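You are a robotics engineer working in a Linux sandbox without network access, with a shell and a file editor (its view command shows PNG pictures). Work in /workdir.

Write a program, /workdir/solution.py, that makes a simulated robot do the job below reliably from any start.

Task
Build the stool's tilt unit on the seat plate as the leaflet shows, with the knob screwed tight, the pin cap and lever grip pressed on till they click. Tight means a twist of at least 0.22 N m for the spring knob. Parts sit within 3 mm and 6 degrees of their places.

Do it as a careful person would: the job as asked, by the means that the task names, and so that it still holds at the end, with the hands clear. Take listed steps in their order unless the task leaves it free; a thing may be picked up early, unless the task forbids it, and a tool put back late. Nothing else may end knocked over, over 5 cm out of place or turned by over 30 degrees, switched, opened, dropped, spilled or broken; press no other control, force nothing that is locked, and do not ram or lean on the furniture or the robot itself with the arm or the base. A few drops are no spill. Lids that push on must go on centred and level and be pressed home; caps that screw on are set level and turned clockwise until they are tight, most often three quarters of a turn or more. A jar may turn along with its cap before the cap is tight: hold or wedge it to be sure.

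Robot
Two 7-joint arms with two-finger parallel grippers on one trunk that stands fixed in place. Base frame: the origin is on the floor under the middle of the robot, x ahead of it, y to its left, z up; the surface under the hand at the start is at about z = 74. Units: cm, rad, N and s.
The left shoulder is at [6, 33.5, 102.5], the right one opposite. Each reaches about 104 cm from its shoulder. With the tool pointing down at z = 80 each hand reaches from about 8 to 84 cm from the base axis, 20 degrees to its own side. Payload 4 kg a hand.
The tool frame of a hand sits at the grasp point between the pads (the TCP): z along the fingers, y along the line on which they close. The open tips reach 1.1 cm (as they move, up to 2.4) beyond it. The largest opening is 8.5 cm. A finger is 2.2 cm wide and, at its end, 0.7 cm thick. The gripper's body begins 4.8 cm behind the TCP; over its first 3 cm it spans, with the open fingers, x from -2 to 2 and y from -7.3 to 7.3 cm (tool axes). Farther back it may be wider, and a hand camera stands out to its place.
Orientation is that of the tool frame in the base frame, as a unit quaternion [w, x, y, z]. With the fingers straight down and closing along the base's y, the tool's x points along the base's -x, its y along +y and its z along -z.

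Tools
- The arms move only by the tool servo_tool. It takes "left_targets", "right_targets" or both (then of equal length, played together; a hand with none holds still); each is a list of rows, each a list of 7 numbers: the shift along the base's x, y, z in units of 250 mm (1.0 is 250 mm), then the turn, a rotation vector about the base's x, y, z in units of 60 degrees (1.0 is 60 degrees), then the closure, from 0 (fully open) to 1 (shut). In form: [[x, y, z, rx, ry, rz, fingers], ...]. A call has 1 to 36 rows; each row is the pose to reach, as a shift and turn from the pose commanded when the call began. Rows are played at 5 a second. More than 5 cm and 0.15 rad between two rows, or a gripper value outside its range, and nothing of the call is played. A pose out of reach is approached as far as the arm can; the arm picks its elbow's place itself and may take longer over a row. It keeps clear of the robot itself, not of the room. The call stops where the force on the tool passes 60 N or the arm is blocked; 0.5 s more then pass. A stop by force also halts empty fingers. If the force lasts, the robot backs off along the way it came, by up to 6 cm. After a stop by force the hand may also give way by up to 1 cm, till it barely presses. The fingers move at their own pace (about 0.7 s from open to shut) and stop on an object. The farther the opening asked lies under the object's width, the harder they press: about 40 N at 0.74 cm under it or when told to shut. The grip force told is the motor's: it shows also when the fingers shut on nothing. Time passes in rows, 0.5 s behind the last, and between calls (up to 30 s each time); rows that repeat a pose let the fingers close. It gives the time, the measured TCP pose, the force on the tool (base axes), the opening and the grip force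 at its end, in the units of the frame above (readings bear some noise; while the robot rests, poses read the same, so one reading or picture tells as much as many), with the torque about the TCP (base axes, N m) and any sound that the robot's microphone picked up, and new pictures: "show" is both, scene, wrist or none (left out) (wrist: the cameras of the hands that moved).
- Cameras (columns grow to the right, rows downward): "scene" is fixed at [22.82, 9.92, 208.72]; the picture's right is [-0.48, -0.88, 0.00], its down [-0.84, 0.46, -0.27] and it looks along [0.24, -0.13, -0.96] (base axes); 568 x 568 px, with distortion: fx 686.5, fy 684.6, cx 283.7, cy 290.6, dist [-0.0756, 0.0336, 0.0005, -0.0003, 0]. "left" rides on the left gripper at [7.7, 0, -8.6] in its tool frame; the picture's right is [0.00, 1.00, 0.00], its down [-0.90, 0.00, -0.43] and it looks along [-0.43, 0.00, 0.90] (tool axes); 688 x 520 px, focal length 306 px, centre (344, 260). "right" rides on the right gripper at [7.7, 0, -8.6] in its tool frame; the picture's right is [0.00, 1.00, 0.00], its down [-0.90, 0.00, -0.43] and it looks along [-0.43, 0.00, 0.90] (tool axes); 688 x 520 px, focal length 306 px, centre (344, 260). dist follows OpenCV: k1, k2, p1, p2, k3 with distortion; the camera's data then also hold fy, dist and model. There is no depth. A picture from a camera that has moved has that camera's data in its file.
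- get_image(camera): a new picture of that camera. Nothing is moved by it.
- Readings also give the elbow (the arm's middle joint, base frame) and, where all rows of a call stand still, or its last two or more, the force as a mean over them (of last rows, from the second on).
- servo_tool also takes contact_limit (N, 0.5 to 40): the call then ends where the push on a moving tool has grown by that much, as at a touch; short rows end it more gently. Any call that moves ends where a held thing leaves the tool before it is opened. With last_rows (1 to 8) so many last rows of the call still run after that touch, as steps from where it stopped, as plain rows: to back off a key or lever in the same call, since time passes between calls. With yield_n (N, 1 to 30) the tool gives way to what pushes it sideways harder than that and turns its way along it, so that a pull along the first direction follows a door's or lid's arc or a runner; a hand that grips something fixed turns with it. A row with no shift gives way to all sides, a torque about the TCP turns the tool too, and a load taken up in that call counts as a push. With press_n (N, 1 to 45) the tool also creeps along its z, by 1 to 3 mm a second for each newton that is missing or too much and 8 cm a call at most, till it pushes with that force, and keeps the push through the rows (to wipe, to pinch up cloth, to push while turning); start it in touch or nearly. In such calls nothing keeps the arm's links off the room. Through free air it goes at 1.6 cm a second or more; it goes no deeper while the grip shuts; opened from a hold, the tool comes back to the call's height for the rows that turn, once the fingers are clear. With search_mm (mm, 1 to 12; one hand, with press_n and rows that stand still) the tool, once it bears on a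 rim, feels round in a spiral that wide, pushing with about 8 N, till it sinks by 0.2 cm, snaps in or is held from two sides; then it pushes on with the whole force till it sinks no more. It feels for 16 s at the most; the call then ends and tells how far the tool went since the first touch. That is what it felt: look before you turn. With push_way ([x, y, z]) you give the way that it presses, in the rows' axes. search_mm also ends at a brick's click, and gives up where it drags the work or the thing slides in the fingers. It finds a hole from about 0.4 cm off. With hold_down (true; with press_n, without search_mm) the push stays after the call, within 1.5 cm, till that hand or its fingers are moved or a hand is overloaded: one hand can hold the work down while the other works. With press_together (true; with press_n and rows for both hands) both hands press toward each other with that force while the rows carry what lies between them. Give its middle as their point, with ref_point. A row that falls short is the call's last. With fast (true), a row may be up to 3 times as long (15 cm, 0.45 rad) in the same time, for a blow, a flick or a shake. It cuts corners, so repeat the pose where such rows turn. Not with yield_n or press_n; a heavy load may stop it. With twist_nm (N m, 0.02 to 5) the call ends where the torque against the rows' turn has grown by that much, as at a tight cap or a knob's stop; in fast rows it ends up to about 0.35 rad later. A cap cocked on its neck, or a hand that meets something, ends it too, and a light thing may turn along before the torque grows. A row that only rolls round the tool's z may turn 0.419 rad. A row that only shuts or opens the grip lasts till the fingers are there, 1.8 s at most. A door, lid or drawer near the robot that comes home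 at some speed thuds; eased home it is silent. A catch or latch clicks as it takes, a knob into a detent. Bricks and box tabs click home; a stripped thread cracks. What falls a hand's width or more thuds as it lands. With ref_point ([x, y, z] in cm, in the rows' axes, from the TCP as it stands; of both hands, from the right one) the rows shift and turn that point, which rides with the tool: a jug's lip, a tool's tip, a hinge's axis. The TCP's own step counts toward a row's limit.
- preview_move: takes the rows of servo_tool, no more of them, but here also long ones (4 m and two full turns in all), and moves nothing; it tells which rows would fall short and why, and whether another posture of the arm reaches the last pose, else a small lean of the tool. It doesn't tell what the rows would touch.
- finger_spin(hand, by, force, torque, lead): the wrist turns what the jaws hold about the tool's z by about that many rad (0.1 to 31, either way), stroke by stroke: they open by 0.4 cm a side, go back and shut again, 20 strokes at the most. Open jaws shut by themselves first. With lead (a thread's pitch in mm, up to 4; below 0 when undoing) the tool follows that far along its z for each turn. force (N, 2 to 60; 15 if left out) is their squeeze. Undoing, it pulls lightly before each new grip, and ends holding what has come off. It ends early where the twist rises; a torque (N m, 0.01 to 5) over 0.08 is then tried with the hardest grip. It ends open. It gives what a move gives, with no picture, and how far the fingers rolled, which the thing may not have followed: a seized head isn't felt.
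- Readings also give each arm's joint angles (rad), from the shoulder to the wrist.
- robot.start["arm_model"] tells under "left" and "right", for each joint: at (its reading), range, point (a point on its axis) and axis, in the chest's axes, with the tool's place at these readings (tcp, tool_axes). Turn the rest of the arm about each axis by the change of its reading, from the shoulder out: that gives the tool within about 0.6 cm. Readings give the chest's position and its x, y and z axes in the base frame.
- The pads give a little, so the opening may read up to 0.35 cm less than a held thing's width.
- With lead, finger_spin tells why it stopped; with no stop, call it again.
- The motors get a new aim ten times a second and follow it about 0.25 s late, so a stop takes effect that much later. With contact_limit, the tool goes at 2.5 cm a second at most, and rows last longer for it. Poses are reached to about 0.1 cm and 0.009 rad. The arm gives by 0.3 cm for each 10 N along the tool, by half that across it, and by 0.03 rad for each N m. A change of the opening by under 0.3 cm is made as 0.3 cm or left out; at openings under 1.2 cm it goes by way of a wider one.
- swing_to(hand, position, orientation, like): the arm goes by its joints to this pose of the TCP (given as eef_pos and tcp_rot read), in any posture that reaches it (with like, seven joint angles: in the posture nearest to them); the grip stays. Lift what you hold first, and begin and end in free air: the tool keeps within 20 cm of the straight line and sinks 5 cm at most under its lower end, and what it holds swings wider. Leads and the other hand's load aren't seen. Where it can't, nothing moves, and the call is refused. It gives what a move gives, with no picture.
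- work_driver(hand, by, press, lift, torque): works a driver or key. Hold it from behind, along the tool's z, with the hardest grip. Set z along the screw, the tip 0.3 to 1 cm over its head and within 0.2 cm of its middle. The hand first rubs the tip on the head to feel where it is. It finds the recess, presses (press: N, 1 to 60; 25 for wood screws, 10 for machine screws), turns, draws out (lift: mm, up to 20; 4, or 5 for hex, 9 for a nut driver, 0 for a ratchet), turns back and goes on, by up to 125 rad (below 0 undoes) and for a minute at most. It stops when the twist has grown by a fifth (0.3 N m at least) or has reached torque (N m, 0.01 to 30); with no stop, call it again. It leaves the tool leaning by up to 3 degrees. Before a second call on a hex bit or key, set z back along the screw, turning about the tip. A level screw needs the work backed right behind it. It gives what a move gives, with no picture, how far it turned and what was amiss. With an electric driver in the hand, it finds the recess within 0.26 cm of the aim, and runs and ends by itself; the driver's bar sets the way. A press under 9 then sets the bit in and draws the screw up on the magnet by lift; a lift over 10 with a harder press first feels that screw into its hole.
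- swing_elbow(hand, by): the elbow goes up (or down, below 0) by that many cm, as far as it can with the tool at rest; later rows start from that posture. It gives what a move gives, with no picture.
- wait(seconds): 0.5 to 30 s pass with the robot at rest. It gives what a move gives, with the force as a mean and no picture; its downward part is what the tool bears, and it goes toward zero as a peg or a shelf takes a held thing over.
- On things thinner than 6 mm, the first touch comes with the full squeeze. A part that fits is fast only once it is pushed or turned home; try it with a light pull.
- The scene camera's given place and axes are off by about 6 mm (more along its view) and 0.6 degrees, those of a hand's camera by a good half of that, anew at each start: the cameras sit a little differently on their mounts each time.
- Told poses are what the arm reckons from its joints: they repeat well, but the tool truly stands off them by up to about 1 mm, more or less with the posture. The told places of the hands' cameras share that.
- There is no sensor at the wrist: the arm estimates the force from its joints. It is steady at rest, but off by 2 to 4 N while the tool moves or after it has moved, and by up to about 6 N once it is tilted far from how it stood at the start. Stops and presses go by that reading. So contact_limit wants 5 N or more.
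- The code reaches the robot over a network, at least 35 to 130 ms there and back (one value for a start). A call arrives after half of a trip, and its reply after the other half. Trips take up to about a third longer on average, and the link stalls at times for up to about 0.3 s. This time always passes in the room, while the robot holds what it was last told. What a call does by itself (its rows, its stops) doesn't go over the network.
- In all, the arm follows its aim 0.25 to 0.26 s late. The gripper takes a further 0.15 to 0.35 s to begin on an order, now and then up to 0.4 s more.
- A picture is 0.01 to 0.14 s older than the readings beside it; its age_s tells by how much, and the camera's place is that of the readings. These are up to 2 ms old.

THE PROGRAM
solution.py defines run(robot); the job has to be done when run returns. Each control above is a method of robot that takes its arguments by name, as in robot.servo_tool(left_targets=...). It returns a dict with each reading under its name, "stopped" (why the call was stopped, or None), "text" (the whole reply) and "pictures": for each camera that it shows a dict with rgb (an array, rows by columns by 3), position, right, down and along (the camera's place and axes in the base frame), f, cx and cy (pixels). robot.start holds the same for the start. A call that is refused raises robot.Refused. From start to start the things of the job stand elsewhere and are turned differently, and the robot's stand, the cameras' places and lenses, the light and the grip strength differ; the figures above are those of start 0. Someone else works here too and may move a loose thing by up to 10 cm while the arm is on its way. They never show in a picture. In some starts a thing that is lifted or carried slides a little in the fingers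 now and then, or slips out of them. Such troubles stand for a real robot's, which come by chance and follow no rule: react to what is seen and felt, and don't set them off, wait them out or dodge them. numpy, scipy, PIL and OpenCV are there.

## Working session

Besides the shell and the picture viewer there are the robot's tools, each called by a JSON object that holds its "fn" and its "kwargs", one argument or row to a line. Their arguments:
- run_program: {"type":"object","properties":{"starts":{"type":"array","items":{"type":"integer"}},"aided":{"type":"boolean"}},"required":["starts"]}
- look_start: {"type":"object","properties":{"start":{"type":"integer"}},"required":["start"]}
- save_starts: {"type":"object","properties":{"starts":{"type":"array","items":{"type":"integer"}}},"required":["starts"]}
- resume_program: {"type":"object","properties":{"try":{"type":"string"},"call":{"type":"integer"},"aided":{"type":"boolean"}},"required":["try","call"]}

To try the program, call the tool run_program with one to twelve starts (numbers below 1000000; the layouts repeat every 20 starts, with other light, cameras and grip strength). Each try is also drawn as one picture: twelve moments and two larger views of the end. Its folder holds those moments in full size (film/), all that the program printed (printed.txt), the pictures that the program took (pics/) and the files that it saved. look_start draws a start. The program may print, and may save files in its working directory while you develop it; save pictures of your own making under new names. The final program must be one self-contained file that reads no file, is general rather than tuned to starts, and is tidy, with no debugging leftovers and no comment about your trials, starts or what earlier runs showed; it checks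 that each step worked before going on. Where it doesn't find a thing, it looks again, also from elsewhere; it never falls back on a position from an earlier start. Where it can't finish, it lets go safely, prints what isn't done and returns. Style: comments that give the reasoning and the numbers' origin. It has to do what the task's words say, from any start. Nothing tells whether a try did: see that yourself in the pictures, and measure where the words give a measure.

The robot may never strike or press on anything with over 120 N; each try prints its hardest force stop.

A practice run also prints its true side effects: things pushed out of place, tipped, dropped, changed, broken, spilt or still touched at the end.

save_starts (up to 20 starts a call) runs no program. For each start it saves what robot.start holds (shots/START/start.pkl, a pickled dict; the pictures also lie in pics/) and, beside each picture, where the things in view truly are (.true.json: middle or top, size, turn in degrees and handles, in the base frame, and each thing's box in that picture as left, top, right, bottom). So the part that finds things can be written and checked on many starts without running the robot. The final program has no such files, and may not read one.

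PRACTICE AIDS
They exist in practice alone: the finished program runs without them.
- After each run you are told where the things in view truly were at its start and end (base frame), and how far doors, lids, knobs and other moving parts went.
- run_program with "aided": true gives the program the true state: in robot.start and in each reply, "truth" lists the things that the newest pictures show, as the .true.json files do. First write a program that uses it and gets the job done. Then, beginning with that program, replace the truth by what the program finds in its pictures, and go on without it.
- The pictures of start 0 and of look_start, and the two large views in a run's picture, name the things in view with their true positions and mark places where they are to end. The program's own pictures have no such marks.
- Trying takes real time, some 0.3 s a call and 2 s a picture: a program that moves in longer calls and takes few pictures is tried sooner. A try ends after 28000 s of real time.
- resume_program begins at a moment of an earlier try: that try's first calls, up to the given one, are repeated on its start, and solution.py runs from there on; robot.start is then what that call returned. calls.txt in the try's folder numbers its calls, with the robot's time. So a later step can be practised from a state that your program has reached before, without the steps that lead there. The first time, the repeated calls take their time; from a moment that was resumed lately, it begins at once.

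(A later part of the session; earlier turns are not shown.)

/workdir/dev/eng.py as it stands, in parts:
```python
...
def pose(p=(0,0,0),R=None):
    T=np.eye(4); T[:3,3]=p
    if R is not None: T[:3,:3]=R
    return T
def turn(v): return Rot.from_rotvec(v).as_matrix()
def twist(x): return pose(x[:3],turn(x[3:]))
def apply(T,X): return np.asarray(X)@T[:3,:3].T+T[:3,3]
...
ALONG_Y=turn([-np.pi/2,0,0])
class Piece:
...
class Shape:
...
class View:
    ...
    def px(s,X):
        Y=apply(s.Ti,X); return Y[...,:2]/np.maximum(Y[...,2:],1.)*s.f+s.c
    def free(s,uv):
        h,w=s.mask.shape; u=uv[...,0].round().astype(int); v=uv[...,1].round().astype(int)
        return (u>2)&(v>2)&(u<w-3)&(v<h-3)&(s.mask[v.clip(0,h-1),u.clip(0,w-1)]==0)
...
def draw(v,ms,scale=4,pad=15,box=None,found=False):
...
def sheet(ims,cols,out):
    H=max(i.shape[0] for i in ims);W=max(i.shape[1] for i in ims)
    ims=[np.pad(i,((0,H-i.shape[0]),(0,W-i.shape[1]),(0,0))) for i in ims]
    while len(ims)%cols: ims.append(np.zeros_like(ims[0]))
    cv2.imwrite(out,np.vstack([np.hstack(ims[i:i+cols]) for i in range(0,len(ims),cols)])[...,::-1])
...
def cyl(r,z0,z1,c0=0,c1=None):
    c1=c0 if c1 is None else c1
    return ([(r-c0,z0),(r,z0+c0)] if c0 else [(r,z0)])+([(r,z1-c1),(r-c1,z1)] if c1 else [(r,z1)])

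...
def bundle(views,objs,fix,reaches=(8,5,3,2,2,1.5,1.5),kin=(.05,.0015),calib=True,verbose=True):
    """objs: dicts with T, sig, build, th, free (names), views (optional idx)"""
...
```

View /workdir/pics/a.png

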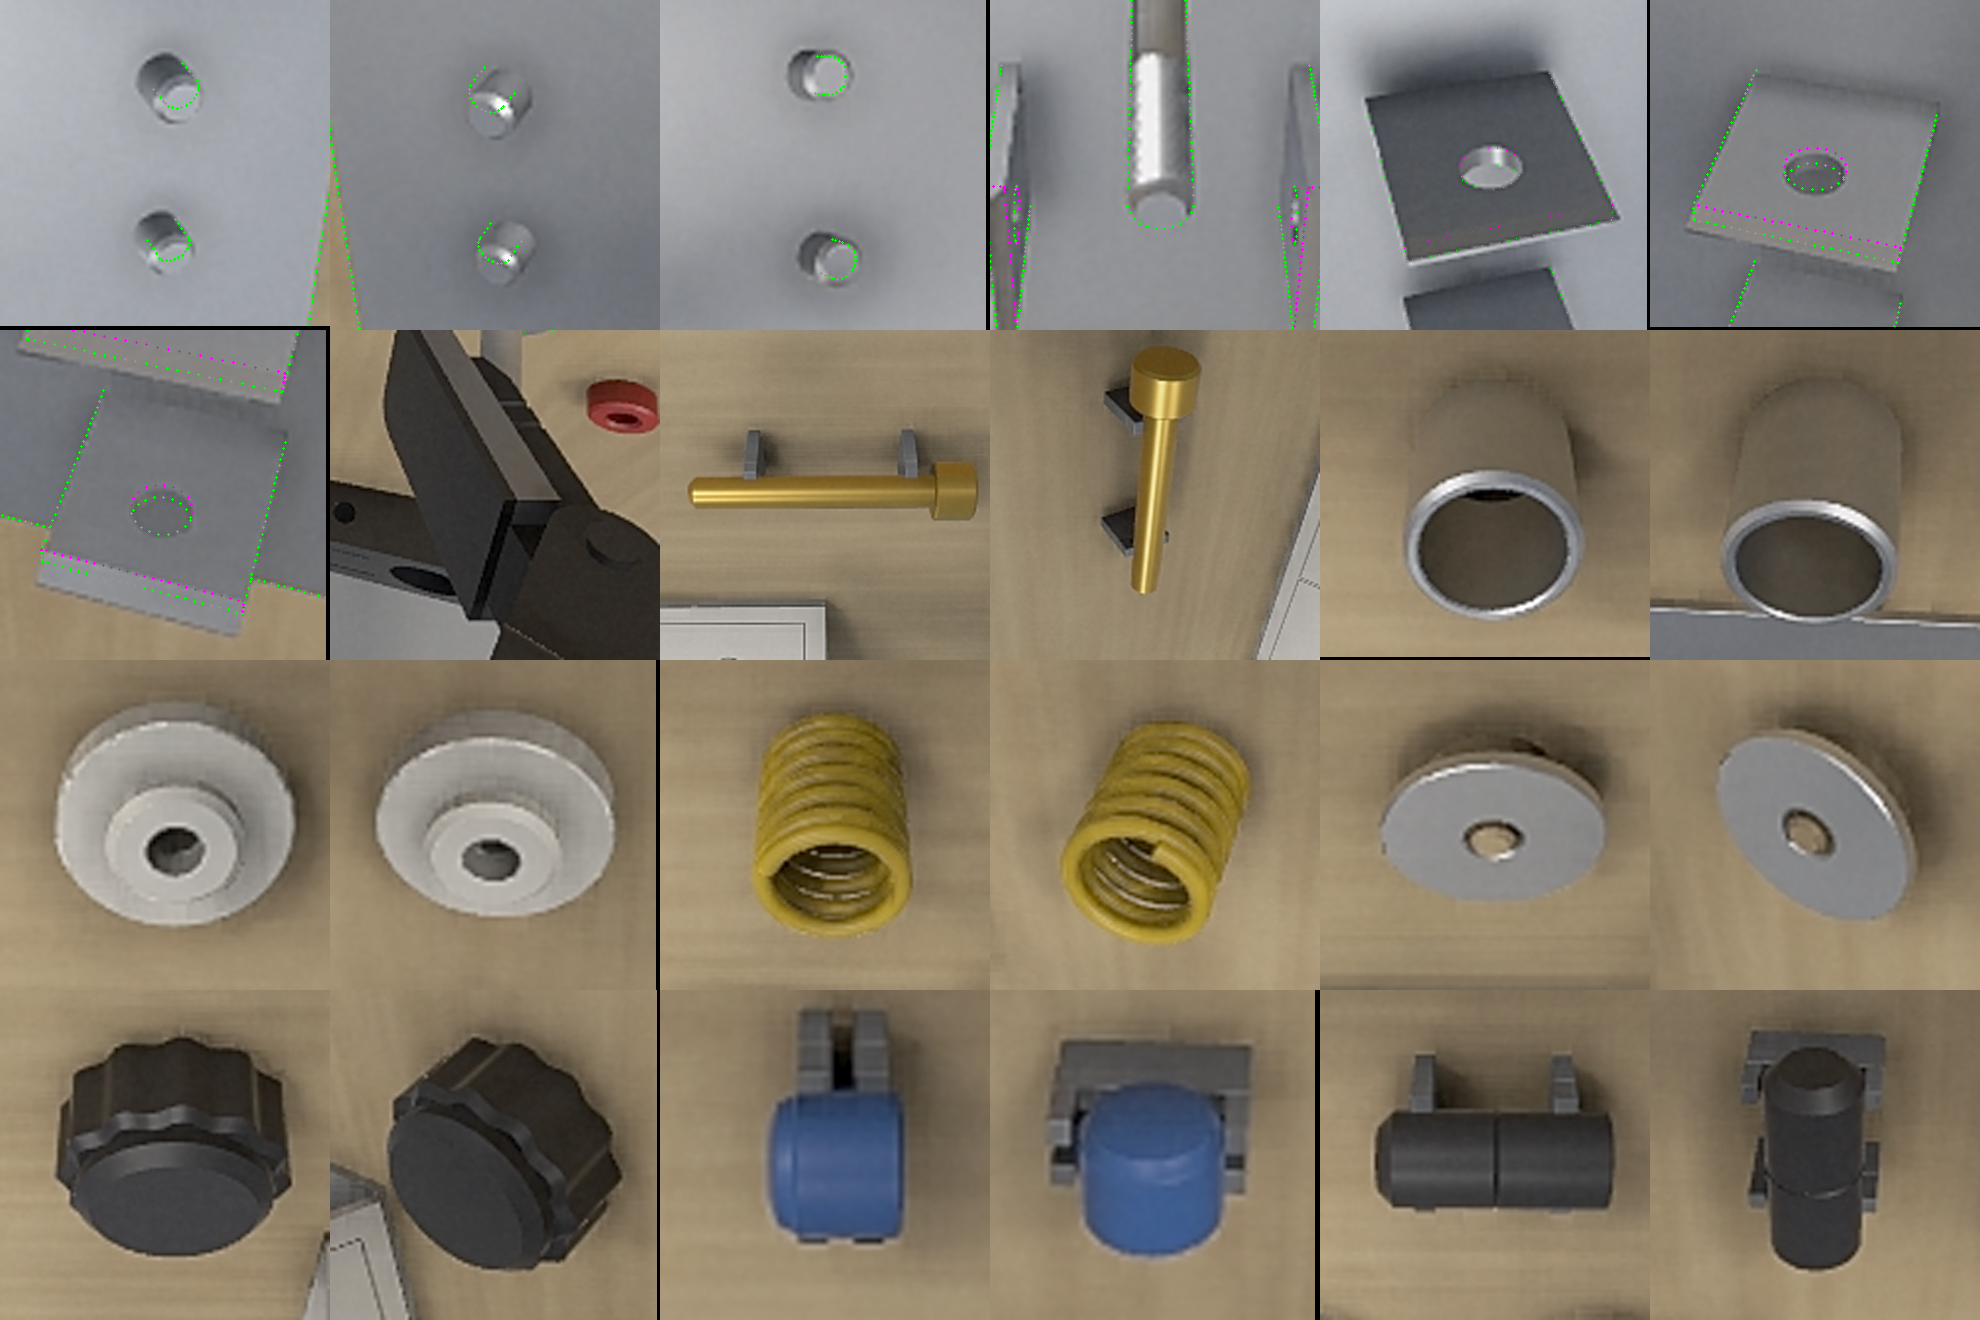

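```bash
cd /workdir; cat > dev/geo.py <<'E'
from eng import *
import inspect
def plate(t=.3,cr=1.6,hx=8,hy=6.2,hr=.35,sx=-6.5,sr=.39,sh=10.75,sc=.12,px=6.6,py=1.5,pr=.39,ph=1.3,pc=.12,lx=1.8,l0=2.66,l1=3.04,lh=4.3,lt=4.8,lz=2.84,lr=.55,lo=0,A=10,B=8,ref=None):
    P=[Piece(cyl(cr,0,t),a=A-cr,b=B-cr,foot=False)]
    P+=[Piece(cyl(hr,0,t),at=(hx*i,hy*j,0),hole=True,n=16,foot=False) for i in (1,-1) for j in (1,-1)]
    P+=[Piece(cyl(sr,t,sh,0,sc),at=(sx,0,0),foot=False,n=24)]
    P+=[Piece(cyl(pr,t,ph,0,pc),at=(px,py*j,0),foot=False,n=24) for j in (1,-1)]
    for j in (1,-1):
        P+=[Piece(cyl(.02,t,lh),at=(lo,j*(l0+l1)/2,0),a=lx-.02,b=(l1-l0)/2-.02,n=8,foot=False,crease=False)]
        P+=[Piece(cyl(.02,lh,lt),at=(lo,j*(l1-.04),0),a=lx-.02,b=.02,n=8,foot=False)]
        P+=[Piece(cyl(lr,-(l1-l0)/2,(l1-l0)/2),at=(lo,j*(l0+l1)/2,lz),R=ALONG_Y,hole=True,n=20)]
    return Shape(*P,ref=ref)
def stop(r=1,h=.5,c=.08,ri=.45,ref=None): return Shape(Piece(cyl(r,-h,h,c)),Piece(cyl(ri,-h,h),hole=True,n=24),ref=ref)
def sleeve(r=1.7,h=2,c=.08,ri=1.4,ref=None): return Shape(Piece(cyl(r,-h,h,c)),Piece(cyl(ri,-h,h),hole=True),ref=ref)
def seat(r=1.9,h=.7,f=.1,rb=1.05,c=.08,cb=.1,ri=.45,ref=None): return Shape(Piece(cyl(r,-h,f,c)),Piece(cyl(rb,f,h,0,cb),foot=False),Piece(cyl(ri,-h,h),hole=True,n=24),ref=ref)
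def spring(r=1.55,h=2,c=.12,ri=1.15,ref=None): return Shape(Piece(cyl(r,-h,h,c)),Piece(cyl(ri,-h,h),hole=True),ref=ref)
def disc(r=1.8,h=.15,ri=.45,ref=None): return Shape(Piece(cyl(r,-h,h),foot=False),Piece(cyl(ri,-h,h),hole=True,n=24,foot=False),ref=ref)
def knob(r=2.2,h=1.3,f=.7,rb=1.95,c=.25,cl=.1,ref=None): return Shape(Piece(cyl(r,-h,f,cl)),Piece(cyl(rb,f,h,0,c),foot=False),ref=ref)
def cap(r=.9,h=.8,c0=.06,c=.2,ri=.52,ref=None): return Shape(Piece(cyl(r,-h,h,c,c0)),Piece(cyl(ri,-.2,h),hole=True,n=24,foot=False),ref=ref)
def grip(r=.9,h=2.1,c0=.08,c=.3,ri=.42,ref=None): return Shape(Piece(cyl(r,-h,h,c,c0)),Piece(cyl(ri,0,h),hole=True,n=24,foot=False),ref=ref)
def pin(r=.5,h=4.3,rh=.9,f=3,c=.15,ch=.06,ref=None): return Shape(Piece(cyl(r,-h,f,c,0),n=24),Piece(cyl(rh,f,h,ch)),ref=ref)
def rod(r=.4,h=7,rc=.65,f0=2.3,f1=2.7,c=.1,ref=None): return Shape(Piece(cyl(r,-h,h,c),n=24),Piece(cyl(rc,f0,f1)),ref=ref)
def housing(A=8.5,B=2.6,h=1.5,cr=.4,sx=-6.5,sr=.5,kx=4.5,kr=1.75,kz=-.5,px=0,pz=0,pr=.55,rx=7.5,rz=0,rr=.45,ref=None):
    return Shape(Piece(cyl(cr,-h,h),a=A-cr,b=B-cr,n=16),Piece(cyl(sr,-h,h),at=(sx,0,0),hole=True,n=24),Piece(cyl(kr,kz,h),at=(kx,0,0),hole=True,foot=False),
       Piece(cyl(pr,-B,B),at=(px,0,pz),R=ALONG_Y,hole=True,n=24),Piece(cyl(rr,-B,B),at=(rx,0,rz),R=ALONG_Y,hole=True,n=24),ref=ref)
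def obj(build,T,free=None,sig=(1,1,1,.002,.002,.05),fixed='',**th):
    d={k:p.default for k,p in inspect.signature(build).parameters.items() if k!='ref'}; d.update(th)
    return dict(name=build.__name__,build=build,T=T,th=d,free=[k for k in d if k not in fixed.split()] if free is None else free.split(),sig=sig)
def crop(v,X,r,ms=None,size=330):
    u=v.px(np.array(X)); s=r*v.f/apply(v.Ti,X)[2]
    return draw(v,ms or [dict(uv=np.zeros((1,2)),sil=[0])],size,box=(max(0,int(u[0]-s)),max(0,int(u[1]-s)),int(u[0]+s),int(u[1]+s)))
E
cat > t4.py <<'E'
import sys,glob; sys.path.insert(0,'dev')
from geo import *
F=sorted(glob.glob('runs/007_start6/cal_*.pkl'))
V=[View(f) for f in F]
fx,T=pickle.load(open('dev/fix6.pkl','rb'))
o=obj(plate,T,fixed='A t')
fx,err=bundle(V,[o],fx,reaches=(3,3,2,2,2,1.5,1.5))
pickle.dump((fx,o['T']),open('dev/fix6.pkl','wb'))
ims=[]; T=o['T']
for a,X,r in ((5,[6.7,0,.6],2.6),(13,[6.7,0,.6],2.6),(12,[0,-2.8,2.5],3)):
    ims.append(crop(V[a],apply(T,X),r,[o['ms'][a]]))
dz=-.1
P=dict(pin=([79.1,14.2,76.8],5),sleeve=([66.7,-20.7,76.9],3.3),seat=([66.7,-27.7,75.6],2.6),spring=([73.8,-29.9,76.9],3.3),disc=([81.7,-23.2,76],2.6),knob=([83.9,-32,76.2],3.2),cap=([59.6,-32.4,76.8],2),grip=([59.6,-23.1,76.8],3),rod=([54.2,-27.2,76.8],7.5),stop=([53.9,12.6,75.4],1.7),housing=([61.3,21.1,76.4],10))
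for n,(X,r) in P.items():
    W=[View(f) for f in sorted(glob.glob(f'runs/007_start6/{n}_*.pkl'))]
    R=ALONG_Y if n in('pin','cap','grip','rod') else turn([0,0,np.radians(107+90)]) if n=='housing' else None
    q=obj(globals()[n],pose(np.array(X)+[0,0,dz],R),free='',sig=(.3,.3,.3,.003,.003,.01)); bundle(W,[q],fx,(6,4,3),calib=False,verbose=False,kin=(.03,.001))
    q=obj(globals()[n],q['T'],sig=(.3,.3,.3,.003,.003,.01),fixed='kz'+(' h' if n in('disc','spring','sleeve','seat','knob','stop') else '')); bundle(W,[q],fx,(8,6,4,3,2,2,2,1.5) if n in('housing','rod','pin') else (3,2,2,2,1.5,1.5),calib=False,kin=(.03,.001))
    for a in ((0,1,2) if n in('housing',) else (0,) if n in ('disc','sleeve','spring','stop','seat','pin','rod','knob') else (0,1)): ims.append(crop(W[a],q['T'][:3,3],r,[q['ms'][a]]))
sheet(ims,6,'pics/a.png')
E
time python3 t4.py
```

```text
plate [68.21  -7.109 74.85 ] [ 0.   -0.06  0.07] [0.022 0.016 0.048] cr=1.624(0.007) hx=8.018(0.003) hy=6.208(0.003) hr=0.350(0.002) sx=-6.504(0.003) sr=0.390(0.001) sh=10.813(0.049) sc=0.210(0.054) px=6.644(0.007) py=1.513(0.005) pr=0.340(0.004) ph=1.252(0.070) pc=0.259(0.070) lx=1.812(0.002) l0=2.673(0.003) l1=3.020(0.002) lh=4.326(0.006) lt=4.668(0.004) lz=2.837(0.005) lr=0.534(0.003) lo=0.008(0.003) B=7.984(0.002)
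left [0.268 0.154 0.054] [ 0.04 -0.01  0.15] [0.023 0.031 0.047]
right [-0.179 -0.462 -0.512] [ 0.15  0.05 -0.07] [0.023 0.03  0.047]
pin [79.045 14.285 76.695] [-89.97   0.05  -0.07] [0.029 0.026 0.033] r=0.490(0.003) h=4.282(0.019) rh=0.890(0.006) f=3.118(0.023) c=0.197(0.040) ch=0.050(0.021)
sleeve [ 66.739 -20.612  76.79 ] [ 0.14 -0.08  0.14] [0.022 0.023 0.031] r=1.700(0.005) c=0.271(0.011) ri=1.402(0.005)
seat [ 66.735 -27.615  75.552] [ 0.05 -0.09  0.1 ] [0.022 0.023 0.035] r=1.876(0.007) f=0.119(0.026) rb=0.981(0.011) c=0.033(0.019) cb=0.061(0.023) ri=0.441(0.007)
spring [ 73.831 -29.841  76.475] [-0.35  0.02  0.13] [0.025 0.023 0.031] r=1.513(0.005) c=0.085(0.011) ri=1.094(0.006)
disc [ 81.838 -23.149  75.966] [ 0.15 -0.2  -0.04] [0.03  0.024 0.031] r=1.786(0.006) ri=0.471(0.009)
knob [ 83.908 -31.858  76.287] [0.34 0.07 0.23] [0.03  0.022 0.036] r=2.243(0.006) f=0.574(0.047) rb=1.974(0.012) c=0.459(0.032) cl=0.212(0.025)
cap [ 59.685 -32.328  76.777] [-89.92  -0.22   0.22] [0.023 0.025 0.035] r=0.886(0.005) h=0.795(0.010) c0=0.001(0.008) c=0.313(0.024) ri=0.544(0.015)
grip [ 59.676 -23.     76.77 ] [-89.88  -0.12   0.11] [0.023 0.025 0.035] r=0.873(0.004) h=2.102(0.010) c0=0.060(0.024) c=0.286(0.024) ri=0.513(0.016)
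rod [ 54.33  -27.198  76.756] [-89.97  -0.23   0.11] [0.021 0.022 0.034] r=0.272(0.002) h=6.885(0.014) rc=0.592(0.009) f0=2.443(0.016) f1=2.798(0.015) c=-0.013(0.008)
stop [53.792 12.676 75.301] [ 0.06 -0.16  0.02] [0.022 0.024 0.036] r=0.982(0.006) c=0.086(0.012) ri=0.489(0.007)
housing [61.195 21.149 76.311] [  -0.06    0.01 -162.54] [0.023 0.021 0.037] A=8.499(0.013) B=2.597(0.005) h=1.495(0.006) cr=0.544(0.016) sx=-6.004(0.017) sr=0.442(0.010) kx=4.304(0.010) kr=1.727(0.005) px=0.500(0.019) pz=-0.010(0.022) pr=0.527(0.015) rx=7.578(0.034) rz=-0.114(0.047) rr=0.666(0.028)
real	0m6.223s
user	0m9.485s
sys	0m0.158s
```

View /workdir/pics/a.png

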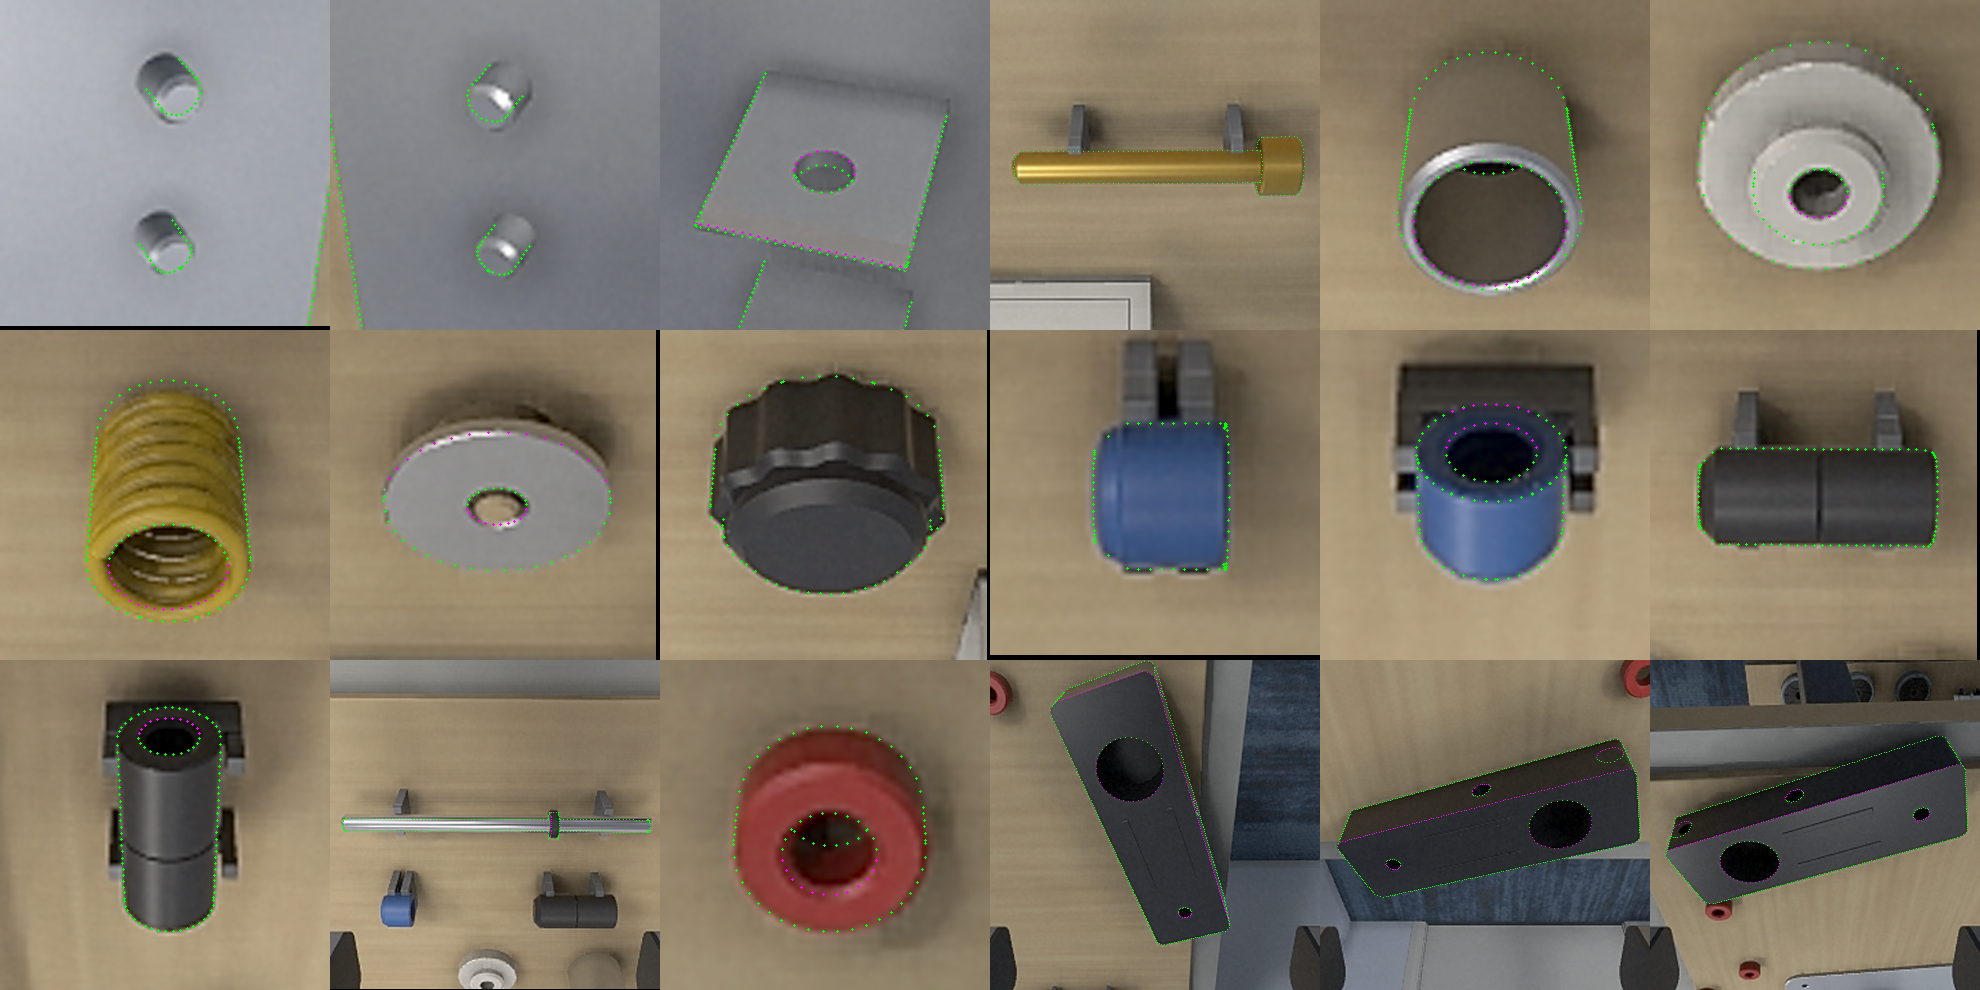

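```bash
cd /workdir; cat > t5.py <<'E'
import sys,glob; sys.path.insert(0,'dev')
from geo import *
V=[View(f) for f in sorted(glob.glob('runs/007_start6/cal_*.pkl'))]
fx,T=pickle.load(open('dev/fix6.pkl','rb'))
o=obj(plate,T,free='',sh=10.8,sc=.18,lt=4.67,lr=.535,l0=2.66,l1=3.03)
fx,err=bundle(V,[o],fx,reaches=(3,2,2,1.5),verbose=False); T=o['T']
def rect(v,T,o,u,w,s=50,n=(300,300)):
    a,b=np.meshgrid((np.arange(n[0])-n[0]/2)/s,(np.arange(n[1])-n[1]/2)/s)
    X=apply(T,np.array(o)+a[...,None]*np.array(u)+b[...,None]*np.array(w))
    im=cv2.remap(v.rgb,v.px(X).astype('f4'),None,cv2.INTER_CUBIC).astype('f4'); lo,hi=np.percentile(im,[.5,99.5]); im=(((im-lo)/(hi-lo)).clip(0,1)**.7*255).astype('u1')
    for i in range(0,n[0],s//2):
        for j in range(0,n[1],s//2): im[j-1:j+1,i-1:i+1]=(255,0,0) if i!=n[0]//2 and j!=n[1]//2 else (0,0,255)
    return im
ims=[rect(V[a],T,[6.7,1.5,1.4],[1,0,0],[0,-1,0],100) for a in (0,5,6,13,14,12)]
def W(n,i):
    v=View(f'runs/007_start6/{n}_{i}.pkl'); v.set(twist(fx[v.hand])); return v
Th=pose([61.195,21.149,76.311],turn([0,0,np.radians(-162.54)]))
ims+=[rect(W('housing',2),Th,[x,-2.6,0],[1,0,0],[0,0,-1],100) for x in (.5,7.5)]
ims+=[rect(W('housing',0),Th,[-6,0,1.5],[1,0,0],[0,-1,0],100)]
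Tr=pose([54.3,-27.15,76.76])
ims+=[rect(W('rod',0),Tr,[0,y,0],[0,1,0],[1,0,0],100) for y in (-7,2.6,7)]
ims+=[rect(W('rod',i),Tr,[0,y,0],[0,1,0],[1,0,0],100) for y,i in ((-7,1),(7,2))]
Tc=pose([59.68,-32.33,76.77]); ims+=[rect(W('cap',1),Tc,[0,.8,0],[1,0,0],[0,0,-1],100),rect(W('grip',1),pose([59.68,-23,76.77]),[0,2.1,0],[1,0,0],[0,0,-1],100),rect(W('cap',2),Tc,[0,-.35,0],[1,0,0],[0,0,-1],50),rect(W('pin',1),pose([79.05,14.28,76.7]),[0,2.3,0],[1,0,0],[0,0,-1],50)]
sheet(ims,6,'pics/a.png')
Ws=[W('spring',i) for i in range(3)]
q=obj(spring,pose([73.83,-29.84,76.8]),sig=(.3,.3,.3,.003,.003,.01),h=1.9,c=.2); bundle(Ws,[q],fx,(3,3,2,2,2,1.5),calib=False,kin=(.03,.001))
E
time python3 t5.py
```

```text
spring [ 73.804 -29.78   76.848] [-0.06  0.06 -0.13] [0.025 0.023 0.034] r=1.517(0.005) h=1.777(0.012) c=0.084(0.014) ri=1.097(0.007)
real	0m2.079s
user	0m2.580s
sys	0m0.116s
```

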